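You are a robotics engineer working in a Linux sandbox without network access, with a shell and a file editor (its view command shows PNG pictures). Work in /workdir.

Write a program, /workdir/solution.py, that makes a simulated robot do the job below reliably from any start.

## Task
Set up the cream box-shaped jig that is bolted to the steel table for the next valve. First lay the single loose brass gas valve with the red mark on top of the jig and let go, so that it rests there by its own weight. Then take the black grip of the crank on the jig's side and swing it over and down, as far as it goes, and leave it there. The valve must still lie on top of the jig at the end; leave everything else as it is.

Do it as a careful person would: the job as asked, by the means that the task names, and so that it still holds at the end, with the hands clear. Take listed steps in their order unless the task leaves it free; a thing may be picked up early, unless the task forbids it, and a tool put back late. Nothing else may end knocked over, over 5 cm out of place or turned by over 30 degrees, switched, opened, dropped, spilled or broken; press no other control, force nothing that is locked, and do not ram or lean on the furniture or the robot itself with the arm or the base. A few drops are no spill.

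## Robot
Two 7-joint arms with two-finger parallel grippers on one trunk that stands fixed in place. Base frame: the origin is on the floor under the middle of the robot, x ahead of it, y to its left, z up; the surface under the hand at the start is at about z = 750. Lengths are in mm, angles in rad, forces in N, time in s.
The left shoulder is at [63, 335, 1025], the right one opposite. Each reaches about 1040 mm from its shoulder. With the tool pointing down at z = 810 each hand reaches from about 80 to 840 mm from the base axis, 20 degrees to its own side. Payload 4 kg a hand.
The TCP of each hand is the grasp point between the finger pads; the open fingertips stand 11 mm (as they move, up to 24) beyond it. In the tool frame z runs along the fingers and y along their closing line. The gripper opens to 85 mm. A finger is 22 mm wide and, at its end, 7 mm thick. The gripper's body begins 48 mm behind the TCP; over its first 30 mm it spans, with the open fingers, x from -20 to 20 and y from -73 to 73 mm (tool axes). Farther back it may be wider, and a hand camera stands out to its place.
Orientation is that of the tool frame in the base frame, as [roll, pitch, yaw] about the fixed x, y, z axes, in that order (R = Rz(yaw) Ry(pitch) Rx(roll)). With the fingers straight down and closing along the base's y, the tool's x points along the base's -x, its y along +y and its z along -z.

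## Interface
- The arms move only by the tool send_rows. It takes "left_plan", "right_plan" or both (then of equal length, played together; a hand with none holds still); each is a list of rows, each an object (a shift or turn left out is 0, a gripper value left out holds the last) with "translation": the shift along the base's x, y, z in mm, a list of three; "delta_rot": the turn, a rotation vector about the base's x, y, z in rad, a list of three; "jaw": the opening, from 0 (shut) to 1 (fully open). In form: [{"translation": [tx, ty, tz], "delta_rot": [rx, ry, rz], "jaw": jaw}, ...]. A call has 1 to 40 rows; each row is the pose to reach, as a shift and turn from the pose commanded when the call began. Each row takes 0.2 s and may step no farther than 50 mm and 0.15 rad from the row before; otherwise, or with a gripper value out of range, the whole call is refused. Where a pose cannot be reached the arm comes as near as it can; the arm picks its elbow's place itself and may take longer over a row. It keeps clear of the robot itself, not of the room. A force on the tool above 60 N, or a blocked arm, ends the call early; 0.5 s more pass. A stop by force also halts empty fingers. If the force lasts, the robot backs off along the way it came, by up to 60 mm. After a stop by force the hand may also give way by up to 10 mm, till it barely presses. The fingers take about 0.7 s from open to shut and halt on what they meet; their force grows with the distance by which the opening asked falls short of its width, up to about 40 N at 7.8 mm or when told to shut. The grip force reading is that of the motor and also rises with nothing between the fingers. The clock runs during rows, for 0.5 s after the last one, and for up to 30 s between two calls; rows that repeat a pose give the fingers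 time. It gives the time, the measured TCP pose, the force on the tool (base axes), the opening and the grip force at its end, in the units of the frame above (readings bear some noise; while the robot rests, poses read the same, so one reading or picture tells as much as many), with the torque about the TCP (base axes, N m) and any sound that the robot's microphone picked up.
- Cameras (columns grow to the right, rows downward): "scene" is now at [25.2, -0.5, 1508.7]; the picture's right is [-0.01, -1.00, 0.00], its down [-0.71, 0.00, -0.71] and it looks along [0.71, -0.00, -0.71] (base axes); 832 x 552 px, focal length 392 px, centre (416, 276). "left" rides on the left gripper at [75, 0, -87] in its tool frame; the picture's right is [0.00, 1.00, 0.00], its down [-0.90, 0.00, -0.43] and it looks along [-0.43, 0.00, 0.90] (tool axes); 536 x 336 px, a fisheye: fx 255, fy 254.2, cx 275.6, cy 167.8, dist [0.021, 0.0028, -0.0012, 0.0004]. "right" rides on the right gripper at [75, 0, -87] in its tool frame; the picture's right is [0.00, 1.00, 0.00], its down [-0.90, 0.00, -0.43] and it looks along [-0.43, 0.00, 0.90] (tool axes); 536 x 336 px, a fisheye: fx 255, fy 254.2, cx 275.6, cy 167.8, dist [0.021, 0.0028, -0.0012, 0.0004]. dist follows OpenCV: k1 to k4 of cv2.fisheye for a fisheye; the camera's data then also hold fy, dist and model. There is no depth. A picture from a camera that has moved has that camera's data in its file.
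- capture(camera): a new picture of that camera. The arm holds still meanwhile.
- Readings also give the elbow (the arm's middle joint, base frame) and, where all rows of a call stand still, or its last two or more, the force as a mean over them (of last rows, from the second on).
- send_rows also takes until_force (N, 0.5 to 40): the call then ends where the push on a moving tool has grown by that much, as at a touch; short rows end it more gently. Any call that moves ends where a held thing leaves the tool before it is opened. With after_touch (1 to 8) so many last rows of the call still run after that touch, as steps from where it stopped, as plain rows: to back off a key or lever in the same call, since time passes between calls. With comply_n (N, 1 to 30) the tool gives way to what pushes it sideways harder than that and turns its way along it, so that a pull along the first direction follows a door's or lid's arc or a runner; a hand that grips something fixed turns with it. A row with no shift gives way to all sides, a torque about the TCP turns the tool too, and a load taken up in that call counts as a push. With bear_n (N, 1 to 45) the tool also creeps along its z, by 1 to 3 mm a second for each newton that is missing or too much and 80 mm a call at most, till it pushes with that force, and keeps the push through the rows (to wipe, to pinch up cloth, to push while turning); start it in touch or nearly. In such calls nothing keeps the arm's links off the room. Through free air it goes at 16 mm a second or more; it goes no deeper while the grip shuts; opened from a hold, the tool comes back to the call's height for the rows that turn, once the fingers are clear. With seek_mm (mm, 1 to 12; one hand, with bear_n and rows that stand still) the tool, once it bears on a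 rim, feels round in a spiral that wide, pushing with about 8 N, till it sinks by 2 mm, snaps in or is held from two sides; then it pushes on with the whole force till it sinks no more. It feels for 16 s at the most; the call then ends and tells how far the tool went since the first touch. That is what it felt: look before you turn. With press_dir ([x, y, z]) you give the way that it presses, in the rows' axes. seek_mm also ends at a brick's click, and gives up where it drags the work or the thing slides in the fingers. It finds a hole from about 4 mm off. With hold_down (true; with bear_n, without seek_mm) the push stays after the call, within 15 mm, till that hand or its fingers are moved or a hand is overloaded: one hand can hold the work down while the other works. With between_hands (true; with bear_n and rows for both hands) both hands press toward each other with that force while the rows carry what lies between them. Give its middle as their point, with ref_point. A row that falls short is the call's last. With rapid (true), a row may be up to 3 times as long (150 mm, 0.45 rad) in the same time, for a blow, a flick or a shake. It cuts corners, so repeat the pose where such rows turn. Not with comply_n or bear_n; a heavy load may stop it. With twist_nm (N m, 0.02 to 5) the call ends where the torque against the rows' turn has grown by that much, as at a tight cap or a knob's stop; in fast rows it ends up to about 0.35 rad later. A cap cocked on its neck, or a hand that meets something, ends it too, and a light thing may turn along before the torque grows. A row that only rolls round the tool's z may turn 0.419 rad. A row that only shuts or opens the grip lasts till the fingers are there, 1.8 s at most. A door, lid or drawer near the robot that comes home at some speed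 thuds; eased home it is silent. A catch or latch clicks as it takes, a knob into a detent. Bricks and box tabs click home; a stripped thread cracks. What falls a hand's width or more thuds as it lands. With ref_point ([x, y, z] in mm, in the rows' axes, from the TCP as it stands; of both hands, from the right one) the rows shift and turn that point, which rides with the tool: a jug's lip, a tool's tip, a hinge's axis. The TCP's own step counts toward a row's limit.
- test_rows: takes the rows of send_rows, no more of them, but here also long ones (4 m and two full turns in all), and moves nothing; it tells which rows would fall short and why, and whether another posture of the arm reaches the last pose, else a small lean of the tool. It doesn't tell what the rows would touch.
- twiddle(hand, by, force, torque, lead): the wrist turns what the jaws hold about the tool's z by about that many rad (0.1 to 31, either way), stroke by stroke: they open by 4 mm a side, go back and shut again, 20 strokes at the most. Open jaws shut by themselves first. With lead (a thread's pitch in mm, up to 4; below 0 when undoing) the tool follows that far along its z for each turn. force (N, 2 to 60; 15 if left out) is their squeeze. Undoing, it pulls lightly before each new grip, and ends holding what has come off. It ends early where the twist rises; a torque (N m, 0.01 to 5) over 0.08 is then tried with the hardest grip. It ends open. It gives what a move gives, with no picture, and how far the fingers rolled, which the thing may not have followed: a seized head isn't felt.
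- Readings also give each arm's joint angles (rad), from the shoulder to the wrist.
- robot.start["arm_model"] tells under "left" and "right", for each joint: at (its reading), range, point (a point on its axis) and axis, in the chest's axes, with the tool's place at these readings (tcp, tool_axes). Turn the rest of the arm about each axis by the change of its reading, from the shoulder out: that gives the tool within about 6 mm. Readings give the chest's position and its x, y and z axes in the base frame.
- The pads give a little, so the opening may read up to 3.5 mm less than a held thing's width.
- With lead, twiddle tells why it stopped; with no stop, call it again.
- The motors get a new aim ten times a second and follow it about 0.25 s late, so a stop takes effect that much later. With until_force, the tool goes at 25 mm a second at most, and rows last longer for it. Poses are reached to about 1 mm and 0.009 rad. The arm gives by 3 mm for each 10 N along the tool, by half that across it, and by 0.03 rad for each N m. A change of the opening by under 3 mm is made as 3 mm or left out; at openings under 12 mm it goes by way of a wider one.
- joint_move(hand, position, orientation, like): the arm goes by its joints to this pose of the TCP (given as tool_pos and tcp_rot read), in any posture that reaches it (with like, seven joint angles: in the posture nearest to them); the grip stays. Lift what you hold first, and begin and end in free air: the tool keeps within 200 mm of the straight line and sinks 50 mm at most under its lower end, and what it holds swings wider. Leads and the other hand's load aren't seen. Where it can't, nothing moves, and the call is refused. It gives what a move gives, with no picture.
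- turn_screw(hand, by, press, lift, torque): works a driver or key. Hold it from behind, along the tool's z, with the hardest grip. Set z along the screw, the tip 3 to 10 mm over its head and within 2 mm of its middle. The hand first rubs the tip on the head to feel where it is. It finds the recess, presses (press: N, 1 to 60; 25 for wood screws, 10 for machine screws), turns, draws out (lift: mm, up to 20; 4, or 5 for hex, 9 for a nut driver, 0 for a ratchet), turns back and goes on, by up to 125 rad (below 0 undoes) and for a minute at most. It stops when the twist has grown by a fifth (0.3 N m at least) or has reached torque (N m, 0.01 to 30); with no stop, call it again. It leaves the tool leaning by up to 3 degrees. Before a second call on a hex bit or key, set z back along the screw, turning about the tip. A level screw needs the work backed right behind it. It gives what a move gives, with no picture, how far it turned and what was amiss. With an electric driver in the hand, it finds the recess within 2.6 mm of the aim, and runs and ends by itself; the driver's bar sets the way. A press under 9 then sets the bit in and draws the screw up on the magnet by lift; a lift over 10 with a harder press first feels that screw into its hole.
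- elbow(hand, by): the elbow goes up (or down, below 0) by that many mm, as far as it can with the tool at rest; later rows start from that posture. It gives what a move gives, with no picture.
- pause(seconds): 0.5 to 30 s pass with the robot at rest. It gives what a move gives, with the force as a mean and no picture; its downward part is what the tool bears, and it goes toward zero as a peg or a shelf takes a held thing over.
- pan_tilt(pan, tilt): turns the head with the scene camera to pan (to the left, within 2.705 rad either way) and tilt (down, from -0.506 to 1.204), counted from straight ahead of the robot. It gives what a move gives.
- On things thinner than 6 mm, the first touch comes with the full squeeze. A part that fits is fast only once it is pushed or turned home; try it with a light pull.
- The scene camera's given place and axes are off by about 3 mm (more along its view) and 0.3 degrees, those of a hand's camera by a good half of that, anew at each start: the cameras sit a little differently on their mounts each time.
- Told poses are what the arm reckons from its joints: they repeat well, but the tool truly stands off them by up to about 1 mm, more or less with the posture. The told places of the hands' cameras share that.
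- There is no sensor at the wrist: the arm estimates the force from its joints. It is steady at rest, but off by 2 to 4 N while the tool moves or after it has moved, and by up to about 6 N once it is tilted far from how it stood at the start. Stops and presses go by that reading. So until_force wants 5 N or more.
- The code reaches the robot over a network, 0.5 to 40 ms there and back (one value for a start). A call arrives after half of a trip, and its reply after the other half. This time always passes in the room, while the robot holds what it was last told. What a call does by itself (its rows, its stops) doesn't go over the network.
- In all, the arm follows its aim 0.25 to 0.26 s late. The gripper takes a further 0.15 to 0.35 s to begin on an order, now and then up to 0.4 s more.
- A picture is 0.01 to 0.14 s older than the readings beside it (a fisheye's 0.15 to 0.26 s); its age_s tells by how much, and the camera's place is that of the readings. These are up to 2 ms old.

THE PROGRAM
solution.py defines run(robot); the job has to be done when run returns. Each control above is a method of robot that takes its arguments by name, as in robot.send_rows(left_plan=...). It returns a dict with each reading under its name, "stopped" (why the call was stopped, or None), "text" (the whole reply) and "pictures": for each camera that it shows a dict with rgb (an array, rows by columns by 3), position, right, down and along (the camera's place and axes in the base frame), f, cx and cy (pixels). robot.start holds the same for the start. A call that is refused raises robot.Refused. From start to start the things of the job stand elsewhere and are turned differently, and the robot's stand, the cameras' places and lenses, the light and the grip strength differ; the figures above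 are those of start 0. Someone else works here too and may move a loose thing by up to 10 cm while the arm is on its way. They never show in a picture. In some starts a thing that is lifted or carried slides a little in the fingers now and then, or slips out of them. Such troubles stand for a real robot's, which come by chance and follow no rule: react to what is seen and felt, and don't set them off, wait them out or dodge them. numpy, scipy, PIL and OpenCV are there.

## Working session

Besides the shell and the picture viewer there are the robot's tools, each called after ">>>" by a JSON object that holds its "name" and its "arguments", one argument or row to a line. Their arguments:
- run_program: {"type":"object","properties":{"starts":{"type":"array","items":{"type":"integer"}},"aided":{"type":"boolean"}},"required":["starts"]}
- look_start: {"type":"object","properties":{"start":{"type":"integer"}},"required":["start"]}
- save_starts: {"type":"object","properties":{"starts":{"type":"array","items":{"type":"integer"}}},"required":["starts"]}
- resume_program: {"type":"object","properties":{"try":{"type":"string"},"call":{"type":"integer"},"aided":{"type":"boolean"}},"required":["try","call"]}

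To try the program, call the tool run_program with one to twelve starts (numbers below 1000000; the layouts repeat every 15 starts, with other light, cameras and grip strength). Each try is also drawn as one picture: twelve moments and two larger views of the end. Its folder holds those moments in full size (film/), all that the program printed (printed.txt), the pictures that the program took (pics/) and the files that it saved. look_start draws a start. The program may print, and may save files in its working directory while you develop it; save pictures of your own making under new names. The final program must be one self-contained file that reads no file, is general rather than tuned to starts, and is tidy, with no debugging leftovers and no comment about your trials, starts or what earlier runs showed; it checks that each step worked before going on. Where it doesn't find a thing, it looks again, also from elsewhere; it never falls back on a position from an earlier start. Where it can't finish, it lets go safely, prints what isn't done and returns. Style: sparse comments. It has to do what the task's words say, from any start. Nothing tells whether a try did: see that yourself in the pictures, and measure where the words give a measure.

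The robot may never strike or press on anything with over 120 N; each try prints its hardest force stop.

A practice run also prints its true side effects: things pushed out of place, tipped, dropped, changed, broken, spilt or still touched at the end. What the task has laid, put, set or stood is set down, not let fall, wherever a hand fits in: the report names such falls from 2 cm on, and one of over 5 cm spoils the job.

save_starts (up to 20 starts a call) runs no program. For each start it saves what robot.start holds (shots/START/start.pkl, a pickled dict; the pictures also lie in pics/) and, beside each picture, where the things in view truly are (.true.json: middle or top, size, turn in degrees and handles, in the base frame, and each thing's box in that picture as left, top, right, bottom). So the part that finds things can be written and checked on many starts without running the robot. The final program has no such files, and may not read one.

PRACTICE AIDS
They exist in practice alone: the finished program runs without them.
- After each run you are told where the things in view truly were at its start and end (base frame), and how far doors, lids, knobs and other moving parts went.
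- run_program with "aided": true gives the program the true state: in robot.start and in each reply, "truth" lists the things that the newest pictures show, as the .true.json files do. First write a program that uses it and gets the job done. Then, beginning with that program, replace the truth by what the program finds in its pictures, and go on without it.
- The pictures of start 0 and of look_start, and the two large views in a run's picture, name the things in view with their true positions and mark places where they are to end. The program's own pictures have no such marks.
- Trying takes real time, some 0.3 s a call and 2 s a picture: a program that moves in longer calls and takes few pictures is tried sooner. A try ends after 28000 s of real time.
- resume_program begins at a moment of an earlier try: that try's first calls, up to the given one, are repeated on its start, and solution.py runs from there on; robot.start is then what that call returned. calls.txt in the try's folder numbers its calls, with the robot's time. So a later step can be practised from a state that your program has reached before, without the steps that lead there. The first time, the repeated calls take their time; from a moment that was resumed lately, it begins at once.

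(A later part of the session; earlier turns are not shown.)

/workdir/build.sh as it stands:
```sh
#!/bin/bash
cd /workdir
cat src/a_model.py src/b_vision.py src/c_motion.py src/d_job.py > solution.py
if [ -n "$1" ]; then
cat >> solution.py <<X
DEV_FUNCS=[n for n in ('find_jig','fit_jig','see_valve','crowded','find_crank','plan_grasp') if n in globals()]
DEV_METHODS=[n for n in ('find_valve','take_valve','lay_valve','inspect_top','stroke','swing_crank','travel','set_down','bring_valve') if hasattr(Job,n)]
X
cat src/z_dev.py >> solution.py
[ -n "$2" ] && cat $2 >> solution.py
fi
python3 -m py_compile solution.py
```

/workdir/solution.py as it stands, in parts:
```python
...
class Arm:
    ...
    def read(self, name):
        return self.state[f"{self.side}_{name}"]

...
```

>>> {"name": "run_program", "arguments": {
  "starts": [93,100,101,102,103,104,105,106,107,108,109,110],
  "aided": true
}}

```text
start 93: the program ran to its end; ended at 174 s after 89 calls; force stops 0; side effects: none; picture: runs/020_start93/film.png
truly, at the start (base frame, mm): red-dot gas valve middle [508.0, -318.0, 763.0], turned 122.0 degrees; bolted assembly jig middle [706.0, 120.0, 858.0], turned 0.0 degrees; assembly jig crank middle [765.0, 2.0, 912.0], turned to -0.0 degrees (shut 0.0, open 100.0); table fan blades middle [460.0, 520.0, 1089.0], turned to -0.0 degrees (shut 0.0, open 360.0); table fan middle [460.0, 533.0, 1015.0], turned 0.0 degrees
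truly, at the end (base frame, mm): red-dot gas valve middle [673.0, 104.0, 968.0], turned -144.0 degrees; bolted assembly jig middle [706.0, 120.0, 858.0], turned 0.0 degrees; assembly jig crank middle [864.0, 38.0, 877.0], turned to 99.9 degrees (shut 0.0, open 100.0); five-valve manifold middle [614.0, -719.0, 806.0], turned 72.0 degrees; table fan blades middle [460.0, 520.0, 1089.0], turned to -0.0 degrees (shut 0.0, open 360.0)
truly, parts that move: assembly jig crank turns from 0 (shut) to 100 (open) degrees: -0 at the start, -0 to 100 on the way, 99.9 at the end; table fan blades turns from 0 (shut) to 360 (open) degrees: -0 at the start, -0 to -0 on the way, -0 at the end
  > take_valve None

start 100: the program ran to its end; ended at 203 s after 112 calls; force stops 0; side effects: none; picture: runs/020_start100/film.png
truly, at the start (base frame, mm): red-dot gas valve middle [660.0, -302.0, 763.0], turned -179.0 degrees; bolted assembly jig middle [706.0, 170.0, 858.0], turned 0.0 degrees; assembly jig crank middle [765.0, 52.0, 912.0], turned to -0.0 degrees (shut 0.0, open 100.0); air screwdriver middle [544.0, -86.0, 766.0], turned 15.0 degrees; table fan blades middle [460.0, 570.0, 1089.0], turned to -0.0 degrees (shut 0.0, open 360.0)
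truly, at the end (base frame, mm): red-dot gas valve middle [674.0, 153.0, 967.0], turned -142.0 degrees; bolted assembly jig middle [706.0, 170.0, 858.0], turned 0.0 degrees; assembly jig crank middle [865.0, 88.0, 876.0], turned to 100.0 degrees (shut 0.0, open 100.0); five-valve manifold middle [614.0, -669.0, 806.0], turned 72.0 degrees
truly, parts that move: assembly jig crank turns from 0 (shut) to 100 (open) degrees: -0 at the start, -0 to 100 on the way, 100 at the end; table fan blades turns from 0 (shut) to 360 (open) degrees: -0 at the start, -0 to -0 on the way, -0 at the end
  > travel False
  > lay_valve False
  > travel False
  > lay_valve False

start 101: the program ran to its end; ended at 166 s after 88 calls; force stops 0; side effects: none; picture: runs/020_start101/film.png
truly, at the start (base frame, mm): red-dot gas valve middle [393.0, -337.0, 763.0], turned -21.0 degrees; bolted assembly jig middle [706.0, 70.0, 858.0], turned 0.0 degrees; assembly jig crank middle [765.0, -48.0, 912.0], turned to -0.0 degrees (shut 0.0, open 100.0); table fan blades middle [460.0, 470.0, 1089.0], turned to -0.0 degrees (shut 0.0, open 360.0); table fan middle [460.0, 483.0, 1015.0], turned 0.0 degrees
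truly, at the end (base frame, mm): red-dot gas valve middle [665.0, 47.0, 968.0], turned 32.0 degrees; bolted assembly jig middle [706.0, 70.0, 858.0], turned 0.0 degrees; assembly jig crank middle [865.0, -12.0, 876.0], turned to 100.0 degrees (shut 0.0, open 100.0); table fan blades middle [460.0, 470.0, 1089.0], turned to -0.0 degrees (shut 0.0, open 360.0); table fan middle [460.0, 483.0, 1015.0], turned 0.0 degrees; five-valve manifold middle [614.0, -769.0, 806.0], turned 72.0 degrees
truly, parts that move: assembly jig crank turns from 0 (shut) to 100 (open) degrees: -0 at the start, -0 to 100 on the way, 100 at the end; table fan blades turns from 0 (shut) to 360 (open) degrees: -0 at the start, -0 to -0 on the way, -0 at the end
  > travel False
  > lay_valve False

start 102: the program ran to its end; ended at 149 s after 74 calls; force stops 0; side effects: none; picture: runs/020_start102/film.png
truly, at the start (base frame, mm): red-dot gas valve middle [489.0, -197.0, 763.0], turned 157.0 degrees; bolted assembly jig middle [656.0, 270.0, 858.0], turned 0.0 degrees; assembly jig crank middle [715.0, 152.0, 912.0], turned to -0.0 degrees (shut 0.0, open 100.0); table fan blades middle [410.0, 670.0, 1089.0], turned to -0.0 degrees (shut 0.0, open 360.0); table fan middle [410.0, 683.0, 1015.0], turned 0.0 degrees
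truly, at the end (base frame, mm): red-dot gas valve middle [620.0, 258.0, 968.0], turned -133.0 degrees; bolted assembly jig middle [656.0, 270.0, 858.0], turned 0.0 degrees; assembly jig crank middle [815.0, 188.0, 876.0], turned to 100.0 degrees (shut 0.0, open 100.0); five-valve manifold middle [564.0, -569.0, 806.0], turned 72.0 degrees; five-valve manifold middle [625.0, -615.0, 806.0], turned 73.0 degrees
truly, parts that move: assembly jig crank turns from 0 (shut) to 100 (open) degrees: -0 at the start, -0 to 100 on the way, 100 at the end; table fan blades turns from 0 (shut) to 360 (open) degrees: -0 at the start, -0 to -0 on the way, -0 at the end

start 103: the program ran to its end; ended at 130 s after 68 calls; force stops 0; side effects: none; picture: runs/020_start103/film.png
truly, at the start (base frame, mm): red-dot gas valve middle [545.0, -323.0, 763.0], turned -19.0 degrees; bolted assembly jig middle [706.0, 120.0, 858.0], turned 0.0 degrees; assembly jig crank middle [765.0, 2.0, 912.0], turned to -0.0 degrees (shut 0.0, open 100.0); table fan blades middle [460.0, 520.0, 1089.0], turned to -0.0 degrees (shut 0.0, open 360.0); air screwdriver middle [544.0, -136.0, 766.0], turned 15.0 degrees; table fan middle [460.0, 533.0, 1015.0], turned 0.0 degrees
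truly, at the end (base frame, mm): red-dot gas valve middle [666.0, 98.0, 968.0], turned 36.0 degrees; bolted assembly jig middle [706.0, 120.0, 858.0], turned 0.0 degrees; assembly jig crank middle [865.0, 38.0, 876.0], turned to 100.0 degrees (shut 0.0, open 100.0); five-valve manifold middle [614.0, -719.0, 806.0], turned 72.0 degrees; table fan blades middle [460.0, 520.0, 1089.0], turned to -0.0 degrees (shut 0.0, open 360.0)
truly, parts that move: assembly jig crank turns from 0 (shut) to 100 (open) degrees: -0 at the start, -0 to 100 on the way, 100 at the end; table fan blades turns from 0 (shut) to 360 (open) degrees: -0 at the start, -0 to -0 on the way, -0 at the end

start 104: the program ran to its end; ended at 147 s after 78 calls; force stops 0; side effects: none; picture: runs/020_start104/film.png
truly, at the start (base frame, mm): red-dot gas valve middle [550.0, -159.0, 763.0], turned -153.0 degrees; bolted assembly jig middle [656.0, 270.0, 858.0], turned 0.0 degrees; assembly jig crank middle [715.0, 152.0, 912.0], turned to -0.0 degrees (shut 0.0, open 100.0)
truly, at the end (base frame, mm): red-dot gas valve middle [628.0, 255.0, 968.0], turned -134.0 degrees; bolted assembly jig middle [656.0, 270.0, 858.0], turned 0.0 degrees; assembly jig crank middle [815.0, 188.0, 876.0], turned to 100.0 degrees (shut 0.0, open 100.0); five-valve manifold middle [564.0, -569.0, 806.0], turned 72.0 degrees; five-valve manifold middle [625.0, -615.0, 806.0], turned 73.0 degrees
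truly, parts that move: assembly jig crank turns from 0 (shut) to 100 (open) degrees: -0 at the start, -0 to 100 on the way, 100 at the end

start 105: the program ran to its end; ended at 148 s after 79 calls; force stops 0; side effects: none; picture: runs/020_start105/film.png
truly, at the start (base frame, mm): red-dot gas valve middle [645.0, -281.0, 763.0], turned 35.0 degrees; bolted assembly jig middle [706.0, 170.0, 858.0], turned 0.0 degrees; assembly jig crank middle [765.0, 52.0, 912.0], turned to -0.0 degrees (shut 0.0, open 100.0); table fan blades middle [460.0, 570.0, 1089.0], turned to -0.0 degrees (shut 0.0, open 360.0)
truly, at the end (base frame, mm): red-dot gas valve middle [667.0, 151.0, 968.0], turned 38.0 degrees; bolted assembly jig middle [706.0, 170.0, 858.0], turned 0.0 degrees; assembly jig crank middle [865.0, 88.0, 876.0], turned to 100.0 degrees (shut 0.0, open 100.0); five-valve manifold middle [614.0, -669.0, 806.0], turned 72.0 degrees
truly, parts that move: assembly jig crank turns from 0 (shut) to 100 (open) degrees: -0 at the start, -0 to 100 on the way, 100 at the end; table fan blades turns from 0 (shut) to 360 (open) degrees: -0 at the start, -0 to -0 on the way, -0 at the end

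start 106: the program ran to its end; ended at 157 s after 73 calls; force stops 0; side effects: none; picture: runs/020_start106/film.png
truly, at the start (base frame, mm): red-dot gas valve middle [517.0, -262.0, 763.0], turned -89.0 degrees; bolted assembly jig middle [706.0, 120.0, 858.0], turned 0.0 degrees; assembly jig crank middle [765.0, 2.0, 912.0], turned to -0.0 degrees (shut 0.0, open 100.0); table fan blades middle [460.0, 520.0, 1089.0], turned to -0.0 degrees (shut 0.0, open 360.0); table fan middle [460.0, 533.0, 1015.0], turned 0.0 degrees
truly, at the end (base frame, mm): red-dot gas valve middle [660.0, 95.0, 968.0], turned 36.0 degrees; bolted assembly jig middle [706.0, 120.0, 858.0], turned 0.0 degrees; assembly jig crank middle [864.0, 38.0, 877.0], turned to 99.8 degrees (shut 0.0, open 100.0); five-valve manifold middle [614.0, -719.0, 806.0], turned 72.0 degrees; table fan blades middle [460.0, 520.0, 1089.0], turned to -0.0 degrees (shut 0.0, open 360.0)
truly, parts that move: assembly jig crank turns from 0 (shut) to 100 (open) degrees: -0 at the start, -0 to 99.9 on the way, 99.8 at the end; table fan blades turns from 0 (shut) to 360 (open) degrees: -0 at the start, -0 to -0 on the way, -0 at the end

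start 107: the program ran to its end; ended at 151 s after 75 calls; force stops 0; side effects: none; picture: runs/020_start107/film.png
truly, at the start (base frame, mm): red-dot gas valve middle [783.0, 15.0, 763.0], turned -10.0 degrees; bolted assembly jig middle [656.0, 270.0, 858.0], turned 0.0 degrees; assembly jig crank middle [715.0, 152.0, 912.0], turned to -0.0 degrees (shut 0.0, open 100.0); air screwdriver middle [494.0, 14.0, 766.0], turned 15.0 degrees; table fan blades middle [410.0, 670.0, 1089.0], turned to -0.0 degrees (shut 0.0, open 360.0)
truly, at the end (base frame, mm): red-dot gas valve middle [615.0, 243.0, 968.0], turned 46.0 degrees; bolted assembly jig middle [656.0, 270.0, 858.0], turned 0.0 degrees; assembly jig crank middle [815.0, 188.0, 876.0], turned to 100.0 degrees (shut 0.0, open 100.0); five-valve manifold middle [564.0, -569.0, 806.0], turned 72.0 degrees; five-valve manifold middle [625.0, -615.0, 806.0], turned 73.0 degrees
truly, parts that move: assembly jig crank turns from 0 (shut) to 100 (open) degrees: -0 at the start, -0 to 100 on the way, 100 at the end; table fan blades turns from 0 (shut) to 360 (open) degrees: -0 at the start, -0 to -0 on the way, -0 at the end

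start 108: the program ran to its end; ended at 188 s after 107 calls; force stops 0; side effects: none; picture: runs/020_start108/film.png
truly, at the start (base frame, mm): red-dot gas valve middle [508.0, -318.0, 763.0], turned 122.0 degrees; bolted assembly jig middle [706.0, 120.0, 858.0], turned 0.0 degrees; assembly jig crank middle [765.0, 2.0, 912.0], turned to -0.0 degrees (shut 0.0, open 100.0); table fan blades middle [460.0, 520.0, 1089.0], turned to -0.0 degrees (shut 0.0, open 360.0); air screwdriver middle [544.0, -136.0, 766.0], turned 15.0 degrees; table fan middle [460.0, 533.0, 1015.0], turned 0.0 degrees
truly, at the end (base frame, mm): red-dot gas valve middle [681.0, 110.0, 968.0], turned -144.0 degrees; bolted assembly jig middle [706.0, 120.0, 858.0], turned 0.0 degrees; assembly jig crank middle [865.0, 38.0, 876.0], turned to 100.0 degrees (shut 0.0, open 100.0); five-valve manifold middle [614.0, -719.0, 806.0], turned 72.0 degrees; table fan blades middle [460.0, 520.0, 1089.0], turned to -0.0 degrees (shut 0.0, open 360.0)
truly, parts that move: assembly jig crank turns from 0 (shut) to 100 (open) degrees: -0 at the start, -0 to 100 on the way, 100 at the end; table fan blades turns from 0 (shut) to 360 (open) degrees: -0 at the start, -0 to -0 on the way, -0 at the end
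  > take_valve None
  > travel False
  > lay_valve False

start 109: the program ran to its end; ended at 141 s after 70 calls; force stops 0; side effects: none; picture: runs/020_start109/film.png
truly, at the start (base frame, mm): red-dot gas valve middle [752.0, -125.0, 763.0], turned -24.0 degrees; bolted assembly jig middle [706.0, 120.0, 858.0], turned 0.0 degrees; assembly jig crank middle [765.0, 2.0, 912.0], turned to -0.0 degrees (shut 0.0, open 100.0); air screwdriver middle [544.0, -136.0, 766.0], turned 15.0 degrees; table fan blades middle [460.0, 520.0, 1089.0], turned to -0.0 degrees (shut 0.0, open 360.0)
truly, at the end (base frame, mm): red-dot gas valve middle [663.0, 96.0, 968.0], turned 35.0 degrees; bolted assembly jig middle [706.0, 120.0, 858.0], turned 0.0 degrees; assembly jig crank middle [864.0, 38.0, 876.0], turned to 99.9 degrees (shut 0.0, open 100.0); five-valve manifold middle [614.0, -719.0, 806.0], turned 72.0 degrees; table fan blades middle [460.0, 520.0, 1089.0], turned to -0.0 degrees (shut 0.0, open 360.0)
truly, parts that move: assembly jig crank turns from 0 (shut) to 100 (open) degrees: -0 at the start, -0 to 100 on the way, 99.9 at the end; table fan blades turns from 0 (shut) to 360 (open) degrees: -0 at the start, -0 to -0 on the way, -0 at the end

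start 110: the program ran to its end; ended at 153 s after 79 calls; force stops 0; side effects: none; picture: runs/020_start110/film.png
truly, at the start (base frame, mm): red-dot gas valve middle [495.0, -225.0, 763.0], turned -83.0 degrees; bolted assembly jig middle [706.0, 170.0, 858.0], turned 0.0 degrees; assembly jig crank middle [765.0, 52.0, 912.0], turned to -0.0 degrees (shut 0.0, open 100.0); table fan blades middle [460.0, 570.0, 1089.0], turned to -0.0 degrees (shut 0.0, open 360.0); table fan middle [460.0, 583.0, 1015.0], turned 0.0 degrees
truly, at the end (base frame, mm): red-dot gas valve middle [667.0, 152.0, 968.0], turned -141.0 degrees; bolted assembly jig middle [706.0, 170.0, 858.0], turned 0.0 degrees; assembly jig crank middle [865.0, 88.0, 876.0], turned to 100.0 degrees (shut 0.0, open 100.0); five-valve manifold middle [614.0, -669.0, 806.0], turned 72.0 degrees
truly, parts that move: assembly jig crank turns from 0 (shut) to 100 (open) degrees: -0 at the start, -0 to 100 on the way, 100 at the end; table fan blades turns from 0 (shut) to 360 (open) degrees: -0 at the start, -0 to -0 on the way, -0 at the end
```

```bash
cd /workdir; ./build.sh; wc -l solution.py; grep -nE "open\(|truth|pickle|print\(|DEV|#" solution.py; awk 'length>104{print FNR": "length}' solution.py; python3 - <<'X'
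import re, ast
s=open('/workdir/solution.py').read(); t=ast.parse(s)
names=[n.name for n in ast.walk(t) if isinstance(n,(ast.FunctionDef,ast.ClassDef))]+[x.id for n in t.body if isinstance(n,ast.Assign) for x in n.targets]
print('unused:',[n for n in names if len(re.findall(r'\b'+n+r'\b',s))<2])
X
md5sum solution.py
```

```text
855 solution.py
14:# Jig frame: origin in the middle of the top plate, x toward the dark pad, y along the crank's axis.
25:# Valve: lengths along its axis from the middle of the body, toward the nozzle.
28:# Spindle, collar, flange, body and nozzle: from, to, half width and depth of yellow.
43:# Joint angles that pick a posture: at rest, and beside the jig with the wrist bent down or up.
76:# A pose is [x, y, z, lean about x, lean about y, yaw]; the yaw is unwrapped, as the wrist's is.
492:                # Within one call the arm can choose its elbow's place for the whole way.
851:            print(f"Stopped: {trouble}")
853:        print("Not done: the valve does not lie on top of the jig.")
855:        print("Not done: the crank is not swung down to its stop.")
unused: []
60e4093938a10b54da220e08c43c1b87  solution.py
```

>>> {"name": "run_program", "arguments": {
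  "starts": [1500,1501,1502,1503,1504,1505,1506,1507,1508,1509,1510,1511]
}}

```text
start 1500: the program ran to its end; ended at 261 s after 159 calls; force stops 0; side effects: none; picture: runs/021_start1500/film.png
truly, at the start (base frame, mm): red-dot gas valve middle [645.0, -281.0, 763.0], turned 35.0 degrees; bolted assembly jig middle [706.0, 170.0, 858.0], turned 0.0 degrees; assembly jig crank middle [765.0, 52.0, 912.0], turned to -0.0 degrees (shut 0.0, open 100.0); air screwdriver middle [544.0, -86.0, 766.0], turned 15.0 degrees
truly, at the end (base frame, mm): red-dot gas valve middle [667.0, 147.0, 967.0], turned 39.0 degrees; bolted assembly jig middle [706.0, 170.0, 858.0], turned 0.0 degrees; assembly jig crank middle [865.0, 88.0, 876.0], turned to 100.0 degrees (shut 0.0, open 100.0); five-valve manifold middle [614.0, -669.0, 806.0], turned 72.0 degrees
truly, parts that move: assembly jig crank turns from 0 (shut) to 100 (open) degrees: -0 at the start, -0 to 100 on the way, 100 at the end

start 1501: the program ran to its end; ended at 135 s after 68 calls; force stops 0; side effects: none; picture: runs/021_start1501/film.png
truly, at the start (base frame, mm): red-dot gas valve middle [517.0, -262.0, 763.0], turned -89.0 degrees; bolted assembly jig middle [706.0, 120.0, 858.0], turned 0.0 degrees; assembly jig crank middle [765.0, 2.0, 912.0], turned to -0.0 degrees (shut 0.0, open 100.0); table fan blades middle [460.0, 520.0, 1089.0], turned to -0.0 degrees (shut 0.0, open 360.0); air screwdriver middle [544.0, -136.0, 766.0], turned 15.0 degrees; table fan middle [460.0, 533.0, 1015.0], turned 0.0 degrees
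truly, at the end (base frame, mm): red-dot gas valve middle [670.0, 104.0, 968.0], turned -144.0 degrees; bolted assembly jig middle [706.0, 120.0, 858.0], turned 0.0 degrees; assembly jig crank middle [865.0, 38.0, 876.0], turned to 100.0 degrees (shut 0.0, open 100.0); five-valve manifold middle [614.0, -719.0, 806.0], turned 72.0 degrees; table fan blades middle [460.0, 520.0, 1089.0], turned to -0.0 degrees (shut 0.0, open 360.0)
truly, parts that move: assembly jig crank turns from 0 (shut) to 100 (open) degrees: -0 at the start, -0 to 100 on the way, 100 at the end; table fan blades turns from 0 (shut) to 360 (open) degrees: -0 at the start, -0 to -0 on the way, -0 at the end

start 1502: the program ran to its end; ended at 151 s after 76 calls; force stops 0; side effects: none; picture: runs/021_start1502/film.png
truly, at the start (base frame, mm): red-dot gas valve middle [783.0, 15.0, 763.0], turned -10.0 degrees; bolted assembly jig middle [656.0, 270.0, 858.0], turned 0.0 degrees; assembly jig crank middle [715.0, 152.0, 912.0], turned to -0.0 degrees (shut 0.0, open 100.0); air screwdriver middle [494.0, 14.0, 766.0], turned 15.0 degrees
truly, at the end (base frame, mm): red-dot gas valve middle [613.0, 244.0, 968.0], turned 47.0 degrees; bolted assembly jig middle [656.0, 270.0, 858.0], turned 0.0 degrees; assembly jig crank middle [815.0, 188.0, 876.0], turned to 100.0 degrees (shut 0.0, open 100.0); five-valve manifold middle [564.0, -569.0, 806.0], turned 72.0 degrees; five-valve manifold middle [625.0, -615.0, 806.0], turned 73.0 degrees
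truly, parts that move: assembly jig crank turns from 0 (shut) to 100 (open) degrees: -0 at the start, -0 to 100 on the way, 100 at the end

start 1503: the program ran to its end; ended at 142 s after 68 calls; force stops 0; side effects: none; picture: runs/021_start1503/film.png
truly, at the start (base frame, mm): red-dot gas valve middle [508.0, -318.0, 763.0], turned 122.0 degrees; bolted assembly jig middle [706.0, 120.0, 858.0], turned 0.0 degrees; assembly jig crank middle [765.0, 2.0, 912.0], turned to -0.0 degrees (shut 0.0, open 100.0); table fan blades middle [460.0, 520.0, 1089.0], turned to -0.0 degrees (shut 0.0, open 360.0); table fan middle [460.0, 533.0, 1015.0], turned 0.0 degrees
truly, at the end (base frame, mm): red-dot gas valve middle [668.0, 105.0, 968.0], turned -144.0 degrees; bolted assembly jig middle [706.0, 120.0, 858.0], turned 0.0 degrees; assembly jig crank middle [865.0, 38.0, 876.0], turned to 100.0 degrees (shut 0.0, open 100.0); five-valve manifold middle [614.0, -719.0, 806.0], turned 72.0 degrees; table fan blades middle [460.0, 520.0, 1089.0], turned to -0.0 degrees (shut 0.0, open 360.0)
truly, parts that move: assembly jig crank turns from 0 (shut) to 100 (open) degrees: -0 at the start, -0 to 100 on the way, 100 at the end; table fan blades turns from 0 (shut) to 360 (open) degrees: -0 at the start, -0 to -0 on the way, -0 at the end

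start 1504: the program ran to its end; ended at 145 s after 70 calls; force stops 0; side effects: none; picture: runs/021_start1504/film.png
truly, at the start (base frame, mm): red-dot gas valve middle [752.0, -125.0, 763.0], turned -24.0 degrees; bolted assembly jig middle [706.0, 120.0, 858.0], turned 0.0 degrees; assembly jig crank middle [765.0, 2.0, 912.0], turned to -0.0 degrees (shut 0.0, open 100.0); table fan blades middle [460.0, 520.0, 1089.0], turned to -0.0 degrees (shut 0.0, open 360.0); table fan middle [460.0, 533.0, 1015.0], turned 0.0 degrees; air screwdriver middle [544.0, -136.0, 766.0], turned 15.0 degrees
truly, at the end (base frame, mm): red-dot gas valve middle [671.0, 97.0, 968.0], turned 35.0 degrees; bolted assembly jig middle [706.0, 120.0, 858.0], turned 0.0 degrees; assembly jig crank middle [865.0, 38.0, 876.0], turned to 100.0 degrees (shut 0.0, open 100.0); five-valve manifold middle [614.0, -719.0, 806.0], turned 72.0 degrees; table fan blades middle [460.0, 520.0, 1089.0], turned to -0.0 degrees (shut 0.0, open 360.0)
truly, parts that move: assembly jig crank turns from 0 (shut) to 100 (open) degrees: -0 at the start, -0 to 100 on the way, 100 at the end; table fan blades turns from 0 (shut) to 360 (open) degrees: -0 at the start, -0 to -0 on the way, -0 at the end

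start 1505: the program ran to its end; ended at 168 s after 92 calls; force stops 0; side effects: none; picture: runs/021_start1505/film.png
truly, at the start (base frame, mm): red-dot gas valve middle [495.0, -225.0, 763.0], turned -83.0 degrees; bolted assembly jig middle [706.0, 170.0, 858.0], turned 0.0 degrees; assembly jig crank middle [765.0, 52.0, 912.0], turned to -0.0 degrees (shut 0.0, open 100.0); table fan blades middle [460.0, 570.0, 1089.0], turned to -0.0 degrees (shut 0.0, open 360.0); table fan middle [460.0, 583.0, 1015.0], turned 0.0 degrees; air screwdriver middle [544.0, -86.0, 766.0], turned 15.0 degrees
truly, at the end (base frame, mm): red-dot gas valve middle [665.0, 144.0, 968.0], turned 38.0 degrees; bolted assembly jig middle [706.0, 170.0, 858.0], turned 0.0 degrees; assembly jig crank middle [865.0, 88.0, 876.0], turned to 100.0 degrees (shut 0.0, open 100.0); five-valve manifold middle [614.0, -669.0, 806.0], turned 72.0 degrees
truly, parts that move: assembly jig crank turns from 0 (shut) to 100 (open) degrees: -0 at the start, -0 to 100 on the way, 100 at the end; table fan blades turns from 0 (shut) to 360 (open) degrees: -0 at the start, -0 to -0 on the way, -0 at the end

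start 1506: the program ran to its end; ended at 146 s after 75 calls; force stops 0; side effects: none; picture: runs/021_start1506/film.png
truly, at the start (base frame, mm): red-dot gas valve middle [609.0, -312.0, 763.0], turned 180.0 degrees; bolted assembly jig middle [706.0, 70.0, 858.0], turned 0.0 degrees; assembly jig crank middle [765.0, -48.0, 912.0], turned to -0.0 degrees (shut 0.0, open 100.0); table fan blades middle [460.0, 470.0, 1089.0], turned to -0.0 degrees (shut 0.0, open 360.0); table fan middle [460.0, 483.0, 1015.0], turned 0.0 degrees
truly, at the end (base frame, mm): red-dot gas valve middle [671.0, 46.0, 968.0], turned -148.0 degrees; bolted assembly jig middle [706.0, 70.0, 858.0], turned 0.0 degrees; assembly jig crank middle [865.0, -12.0, 876.0], turned to 100.0 degrees (shut 0.0, open 100.0); table fan blades middle [460.0, 470.0, 1089.0], turned to -0.0 degrees (shut 0.0, open 360.0); table fan middle [460.0, 483.0, 1015.0], turned 0.0 degrees; five-valve manifold middle [614.0, -769.0, 806.0], turned 72.0 degrees
truly, parts that move: assembly jig crank turns from 0 (shut) to 100 (open) degrees: -0 at the start, -0 to 100 on the way, 100 at the end; table fan blades turns from 0 (shut) to 360 (open) degrees: -0 at the start, -0 to -0 on the way, -0 at the end

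start 1507: the program ran to its end; ended at 152 s after 76 calls; force stops 0; side effects: none; picture: runs/021_start1507/film.png
truly, at the start (base frame, mm): red-dot gas valve middle [491.0, -230.0, 763.0], turned -70.0 degrees; bolted assembly jig middle [706.0, 170.0, 858.0], turned 0.0 degrees; assembly jig crank middle [765.0, 52.0, 912.0], turned to -0.0 degrees (shut 0.0, open 100.0); air screwdriver middle [544.0, -86.0, 766.0], turned 15.0 degrees; table fan blades middle [460.0, 570.0, 1089.0], turned to -0.0 degrees (shut 0.0, open 360.0); table fan middle [460.0, 583.0, 1015.0], turned 0.0 degrees
truly, at the end (base frame, mm): red-dot gas valve middle [663.0, 149.0, 968.0], turned 38.0 degrees; bolted assembly jig middle [706.0, 170.0, 858.0], turned 0.0 degrees; assembly jig crank middle [864.0, 88.0, 876.0], turned to 99.9 degrees (shut 0.0, open 100.0); five-valve manifold middle [614.0, -669.0, 806.0], turned 72.0 degrees
truly, parts that move: assembly jig crank turns from 0 (shut) to 100 (open) degrees: -0 at the start, -0 to 99.9 on the way, 99.9 at the end; table fan blades turns from 0 (shut) to 360 (open) degrees: -0 at the start, -0 to -0 on the way, -0 at the end

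start 1508: the program ran to its end; ended at 140 s after 69 calls; force stops 0; side effects: none; picture: runs/021_start1508/film.png
truly, at the start (base frame, mm): red-dot gas valve middle [785.0, -186.0, 763.0], turned 99.0 degrees; bolted assembly jig middle [706.0, 70.0, 858.0], turned 0.0 degrees; assembly jig crank middle [765.0, -48.0, 912.0], turned to -0.0 degrees (shut 0.0, open 100.0); table fan blades middle [460.0, 470.0, 1089.0], turned to -0.0 degrees (shut 0.0, open 360.0); table fan middle [460.0, 483.0, 1015.0], turned 0.0 degrees; air screwdriver middle [544.0, -186.0, 766.0], turned 15.0 degrees
truly, at the end (base frame, mm): red-dot gas valve middle [661.0, 49.0, 968.0], turned 33.0 degrees; bolted assembly jig middle [706.0, 70.0, 858.0], turned 0.0 degrees; assembly jig crank middle [865.0, -12.0, 876.0], turned to 100.0 degrees (shut 0.0, open 100.0); table fan blades middle [460.0, 470.0, 1089.0], turned to -0.0 degrees (shut 0.0, open 360.0); table fan middle [460.0, 483.0, 1015.0], turned 0.0 degrees; five-valve manifold middle [614.0, -769.0, 806.0], turned 72.0 degrees
truly, parts that move: assembly jig crank turns from 0 (shut) to 100 (open) degrees: -0 at the start, -0 to 100 on the way, 100 at the end; table fan blades turns from 0 (shut) to 360 (open) degrees: -0 at the start, -0 to -0 on the way, -0 at the end

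start 1509: the program ran to its end; ended at 173 s after 83 calls; force stops 0; side effects: none; picture: runs/021_start1509/film.png
truly, at the start (base frame, mm): red-dot gas valve middle [810.0, -128.0, 763.0], turned -168.0 degrees; bolted assembly jig middle [706.0, 120.0, 858.0], turned 0.0 degrees; assembly jig crank middle [765.0, 2.0, 912.0], turned to -0.0 degrees (shut 0.0, open 100.0); table fan blades middle [460.0, 520.0, 1089.0], turned to -0.0 degrees (shut 0.0, open 360.0); table fan middle [460.0, 533.0, 1015.0], turned 0.0 degrees
truly, at the end (base frame, mm): red-dot gas valve middle [666.0, 106.0, 968.0], turned -144.0 degrees; bolted assembly jig middle [706.0, 120.0, 858.0], turned 0.0 degrees; assembly jig crank middle [864.0, 38.0, 877.0], turned to 99.8 degrees (shut 0.0, open 100.0); five-valve manifold middle [614.0, -719.0, 806.0], turned 72.0 degrees; table fan blades middle [460.0, 520.0, 1089.0], turned to -0.0 degrees (shut 0.0, open 360.0)
truly, parts that move: assembly jig crank turns from 0 (shut) to 100 (open) degrees: -0 at the start, -0 to 99.9 on the way, 99.8 at the end; table fan blades turns from 0 (shut) to 360 (open) degrees: -0 at the start, -0 to -0 on the way, -0 at the end

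start 1510: the program ran to its end; ended at 254 s after 151 calls; force stops 0; side effects: none; picture: runs/021_start1510/film.png
truly, at the start (base frame, mm): red-dot gas valve middle [660.0, -302.0, 763.0], turned -179.0 degrees; bolted assembly jig middle [706.0, 170.0, 858.0], turned 0.0 degrees; assembly jig crank middle [765.0, 52.0, 912.0], turned to -0.0 degrees (shut 0.0, open 100.0)
truly, at the end (base frame, mm): red-dot gas valve middle [681.0, 160.0, 968.0], turned -141.0 degrees; bolted assembly jig middle [706.0, 170.0, 858.0], turned 0.0 degrees; assembly jig crank middle [864.0, 88.0, 877.0], turned to 99.8 degrees (shut 0.0, open 100.0); five-valve manifold middle [614.0, -669.0, 806.0], turned 72.0 degrees
truly, parts that move: assembly jig crank turns from 0 (shut) to 100 (open) degrees: -0 at the start, -0 to 100 on the way, 99.8 at the end

start 1511: the program ran to its end; ended at 137 s after 72 calls; force stops 0; side effects: none; picture: runs/021_start1511/film.png
truly, at the start (base frame, mm): red-dot gas valve middle [393.0, -337.0, 763.0], turned -21.0 degrees; bolted assembly jig middle [706.0, 70.0, 858.0], turned 0.0 degrees; assembly jig crank middle [765.0, -48.0, 912.0], turned to -0.0 degrees (shut 0.0, open 100.0); table fan blades middle [460.0, 470.0, 1089.0], turned to -0.0 degrees (shut 0.0, open 360.0); table fan middle [460.0, 483.0, 1015.0], turned 0.0 degrees
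truly, at the end (base frame, mm): red-dot gas valve middle [664.0, 26.0, 968.0], turned 31.0 degrees; bolted assembly jig middle [706.0, 70.0, 858.0], turned 0.0 degrees; assembly jig crank middle [865.0, -12.0, 876.0], turned to 100.0 degrees (shut 0.0, open 100.0); table fan blades middle [460.0, 470.0, 1089.0], turned to -0.0 degrees (shut 0.0, open 360.0); table fan middle [460.0, 483.0, 1015.0], turned 0.0 degrees; five-valve manifold middle [614.0, -769.0, 806.0], turned 72.0 degrees
truly, parts that move: assembly jig crank turns from 0 (shut) to 100 (open) degrees: -0 at the start, -0 to 100 on the way, 100 at the end; table fan blades turns from 0 (shut) to 360 (open) degrees: -0 at the start, -0 to -0 on the way, -0 at the end
```

```bash
cd /workdir; md5sum solution.py; head -c 900 runs/021_start1500/calls.txt; echo; for s in 1500 1501 1502 1503 1504 1505 1506 1507 1508 1509 1510 1511; do d=runs/021_start$s; echo "$s printed=$(wc -c < $d/printed.txt) scene_pics=$(ls $d/pics | grep -c 'scene.png') hand_pics=$(ls $d/pics | grep -c 'right.png') lost=$(grep -c -i 'left the tool' $d/calls.txt) thud=$(grep -c -i thud $d/calls.txt)"; done
```

```text
60e4093938a10b54da220e08c43c1b87  solution.py
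1 2.1 s send_rows
2 7.4 s send_rows
3 8.5 s pan_tilt
4 9.5 s pause
5 9.5 s capture
6 9.9 s test_rows
7 13.5 s send_rows
8 14.5 s pause
9 14.6 s capture
10 15.3 s test_rows
11 17.4 s send_rows
12 18.5 s pause
13 18.5 s capture
14 20.2 s send_rows
15 22.7 s send_rows
16 23.8 s send_rows
17 24.9 s pause
18 26.5 s send_rows
19 28.1 s send_rows
20 29.1 s pause
21 30.0 s send_rows
22 34.1 s send_rows
23 35.1 s pause
24 35.1 s capture
25 35.3 s test_rows
26 38.5 s send_rows
27 39.5 s pause
28 39.5 s capture
29 40.4 s test_rows
30 42.3 s send_rows
31 43.3 s pause
32 43.3 s capture
33 44.9 s send_rows
34 47.4 s send_rows
35 49.3 s send_rows
36 50.3 s pause
37 52.4 s send_rows
38 52.5 s test_rows
39 54.0 s send_rows
40 58.9 s send_rows
41 59.9 s pause
42 59.9 s capture
43 60.2 s test_rows
44 64.2 s send_rows
45 65.3 s pause
46 65.3 s capture
47 66.1 s test_rows
48 67.4 s send_rows
49 68.5 s pause

1500 printed=0 scene_pics=6 hand_pics=14 lost=0 thud=0
1501 printed=0 scene_pics=2 hand_pics=5 lost=0 thud=0
1502 printed=0 scene_pics=2 hand_pics=5 lost=0 thud=0
1503 printed=0 scene_pics=2 hand_pics=5 lost=0 thud=0
1504 printed=0 scene_pics=2 hand_pics=5 lost=0 thud=0
1505 printed=0 scene_pics=3 hand_pics=7 lost=0 thud=0
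1506 printed=0 scene_pics=2 hand_pics=6 lost=0 thud=0
1507 printed=0 scene_pics=2 hand_pics=5 lost=0 thud=0
1508 printed=0 scene_pics=2 hand_pics=5 lost=0 thud=0
1509 printed=0 scene_pics=3 hand_pics=7 lost=0 thud=0
1510 printed=0 scene_pics=6 hand_pics=13 lost=0 thud=0
1511 printed=0 scene_pics=2 hand_pics=5 lost=0 thud=0
```

View /workdir/runs/021_start1500/film.png

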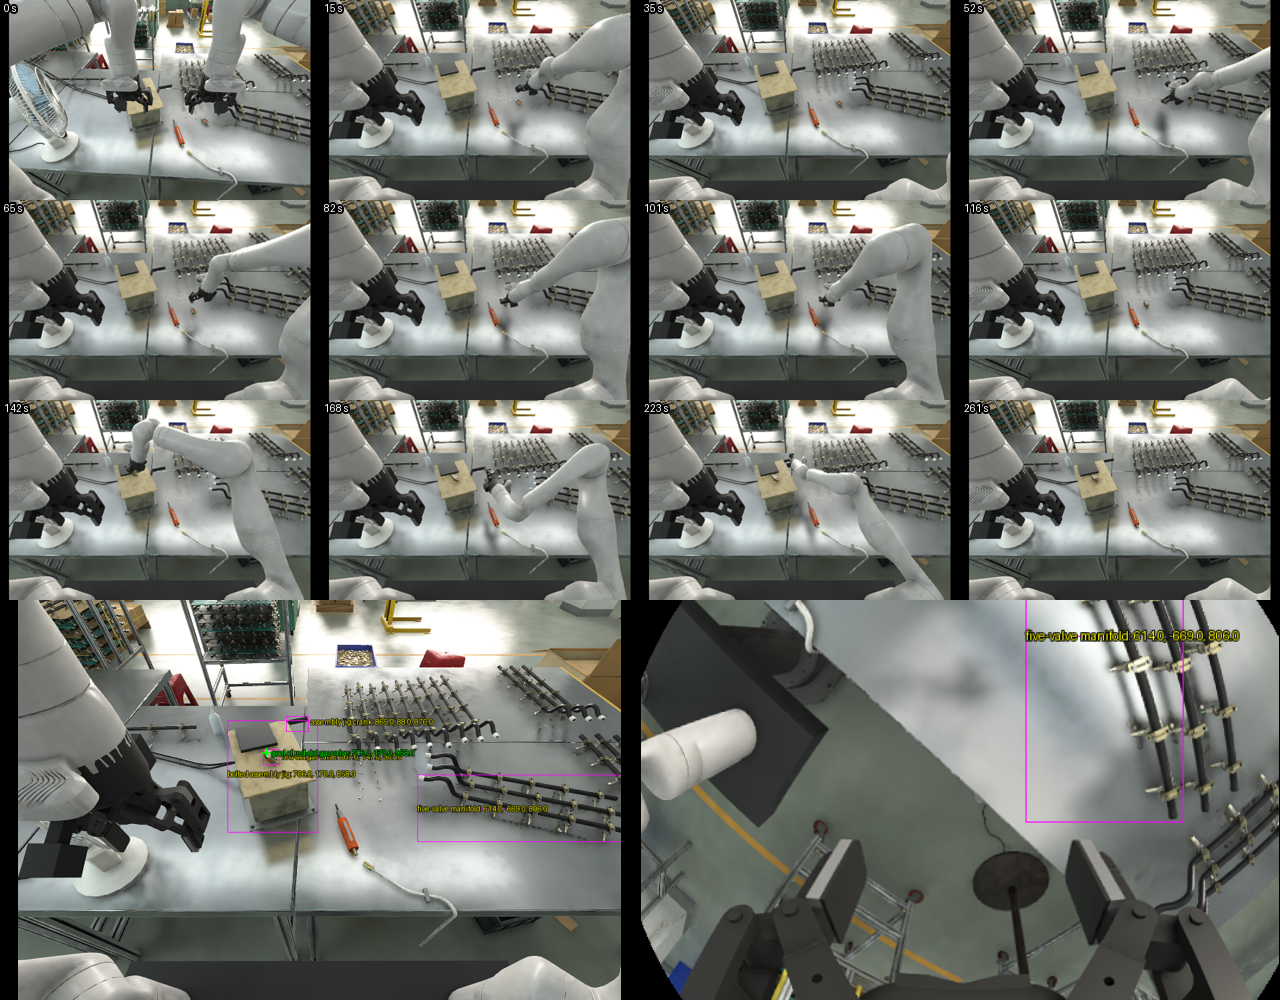

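View /workdir/runs/021_start1510/film.png

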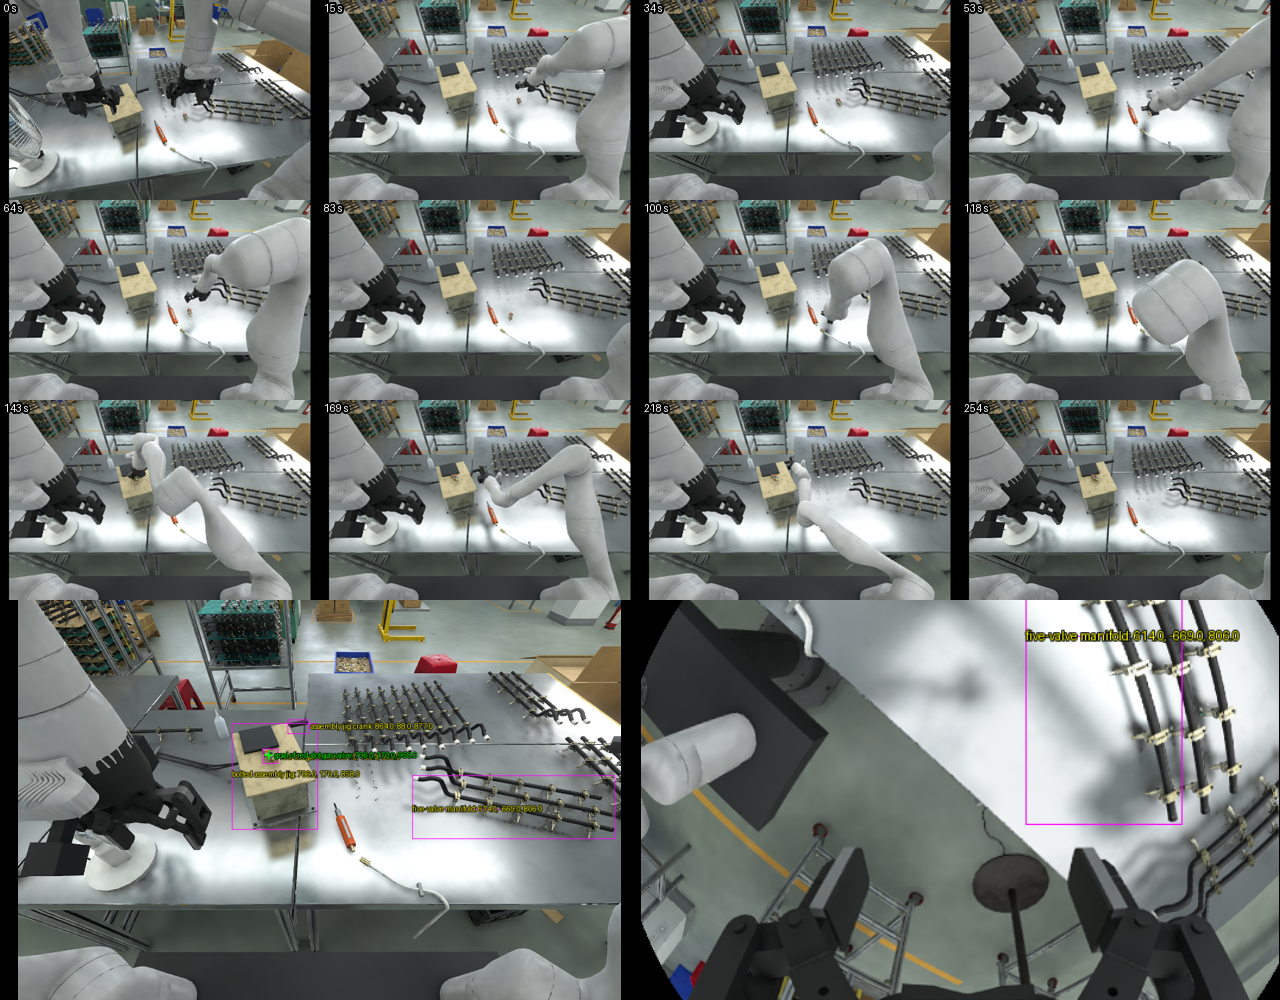

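```bash
cd /workdir; python3 - <<'X'
import glob,os,json
for s in (1501,1500,1505,1509,1510):
    d=f'runs/021_start{s}'
    caps=[os.path.basename(f) for f in sorted(glob.glob(d+'/pics/*.png')) if not os.path.basename(f).startswith('000')]
    it=iter(caps); out=''
    for l in open(d+'/calls.txt'):
        k=l.split()[-1]
        if k=='capture': out+='\n   S' if 'scene' in next(it) else 'H'
        else: out+={'send_rows':'m','pause':'.','test_rows':'t','joint_move':'J','pan_tilt':'p'}[k]
    print(s,out)
X
python3 - <<'X'
import glob,cv2,numpy as np
rows=[]
for s in (1505,1509,1500,1510):
    fs=[f for f in sorted(glob.glob(f'/workdir/runs/021_start{s}/pics/*scene.png')) if '/000_' not in f]
    T=[cv2.resize(cv2.imread(f)[150:400,300:640],(238,175)) for f in fs]; T+=[np.zeros_like(T[0])]*(5-len(T))
    r=np.hstack(T); cv2.putText(r,str(s),(2,14),0,0.5,(255,0,255),1); rows.append(r)
cv2.imwrite('/tmp/retry.png',np.vstack(rows))
X
```

```text
1501 mmp.
   Stm.Htm.Hmmm.mtmmm.mtm.HtmJ.tmmm.mm.mm.mm.mm.mm.mm.mm.mtmJ.tm.Hm
1500 mmp.
   Stm.Htm.Hmmm.mm.mm.
   Stm.Htm.Hmmm.mtmm.
   Stm.Htm.Htm.Hmmm.mm.mm.
   Stm.Htm.Hmmm.mm.mm.
   Stm.Htm.Hmmm.mtmmmmm.mtm.HtmJ.tmmm.mm.mm.mm.mm.mm.mm.mm.m.m.mm.m.tm.mJ.tm.Hm
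1505 mmp.
   Stm.Htm.Hmmm.m.mm.
   Stm.Htm.Hmmm.mtmmm.mtm.HtmJ.tmmm.mm.mm.mm.mm.mm.mm.mm.mm.mm.mtmJ.tm.Hm
1509 mmp.
   Stm.Htm.Hm.
   Stm.Htm.Hmmm.mtmmmmm.mtm.HtmJ.tmmm.mm.mm.mm.mm.mm.mm.mm.m.mtmJ.tm.Hm
1510 mmp.
   Stm.Htm.Hmmm.mm.mm.
   Stm.Htm.Hmmm.mtmm.
   Stm.Htm.Hmmm.mm.mm.
   Stm.Htm.Hmmm.mm.mm.
   Stm.Htm.Hmmm.mtmmmmm.mtm.HtmJ.tmmm.mm.mm.mm.mm.mm.mm.mm.mm.mm.mtmJ.tm.Hm
```

View /tmp/retry.png

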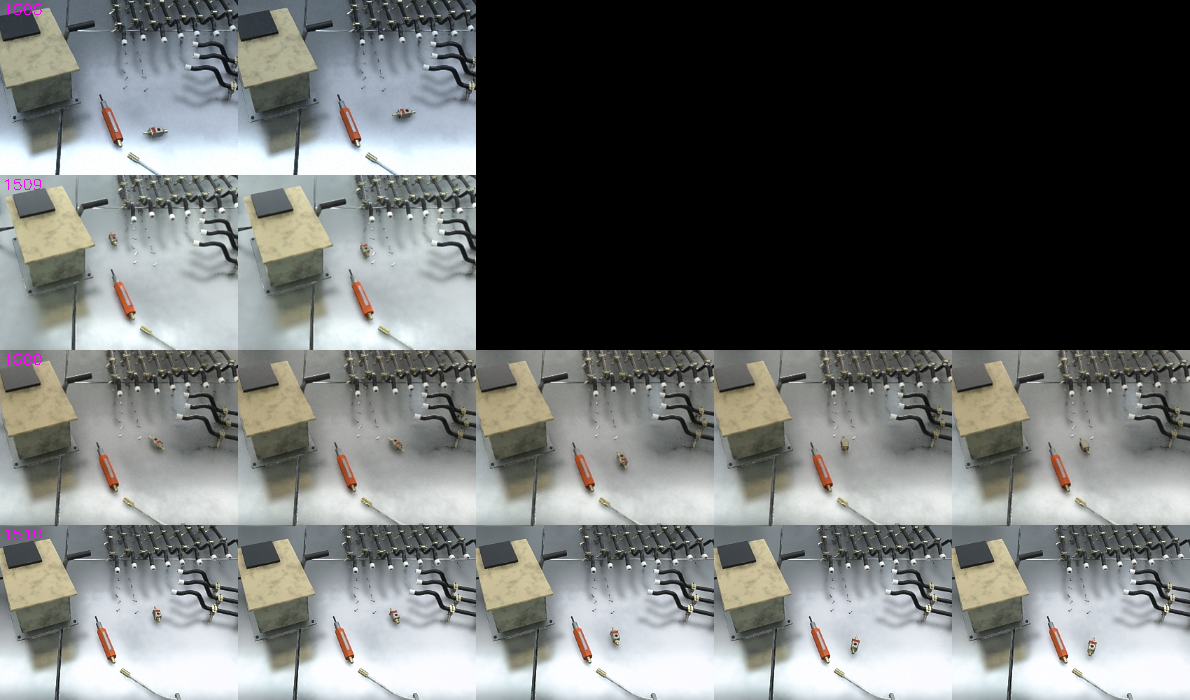

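```bash
cd /workdir; cp solution.py /tmp/final_v1.py; ./build.sh dev
```

```text
(no output)
```

>>> {"name": "run_program", "arguments": {
  "starts": [1500,1510],
  "aided": true
}}

```text
start 1500: the program ran to its end; ended at 257 s after 151 calls; force stops 0; side effects: none; picture: runs/022_start1500/film.png
truly, at the start (base frame, mm): red-dot gas valve middle [645.0, -281.0, 763.0], turned 35.0 degrees; bolted assembly jig middle [706.0, 170.0, 858.0], turned 0.0 degrees; assembly jig crank middle [765.0, 52.0, 912.0], turned to -0.0 degrees (shut 0.0, open 100.0); air screwdriver middle [544.0, -86.0, 766.0], turned 15.0 degrees
truly, at the end (base frame, mm): red-dot gas valve middle [666.0, 147.0, 968.0], turned 39.0 degrees; bolted assembly jig middle [706.0, 170.0, 858.0], turned 0.0 degrees; assembly jig crank middle [865.0, 88.0, 876.0], turned to 100.0 degrees (shut 0.0, open 100.0); five-valve manifold middle [614.0, -669.0, 806.0], turned 72.0 degrees
truly, parts that move: assembly jig crank turns from 0 (shut) to 100 (open) degrees: -0 at the start, -0 to 100 on the way, 100 at the end
  > travel False
  > lay_valve False
  > travel False
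  > lay_valve False
  > take_valve None
  > travel False
  > lay_valve False

start 1510: the program ran to its end; ended at 221 s after 137 calls; force stops 0; side effects: none; picture: runs/022_start1510/film.png
truly, at the start (base frame, mm): red-dot gas valve middle [660.0, -302.0, 763.0], turned -179.0 degrees; bolted assembly jig middle [706.0, 170.0, 858.0], turned 0.0 degrees; assembly jig crank middle [765.0, 52.0, 912.0], turned to -0.0 degrees (shut 0.0, open 100.0)
truly, at the end (base frame, mm): red-dot gas valve middle [675.0, 157.0, 968.0], turned 39.0 degrees; bolted assembly jig middle [706.0, 170.0, 858.0], turned 0.0 degrees; assembly jig crank middle [865.0, 88.0, 876.0], turned to 100.0 degrees (shut 0.0, open 100.0); five-valve manifold middle [614.0, -669.0, 806.0], turned 72.0 degrees
truly, parts that move: assembly jig crank turns from 0 (shut) to 100 (open) degrees: -0 at the start, -0 to 100 on the way, 100 at the end
  > take_valve None
  > travel False
  > lay_valve False
  > travel False
  > lay_valve False
```

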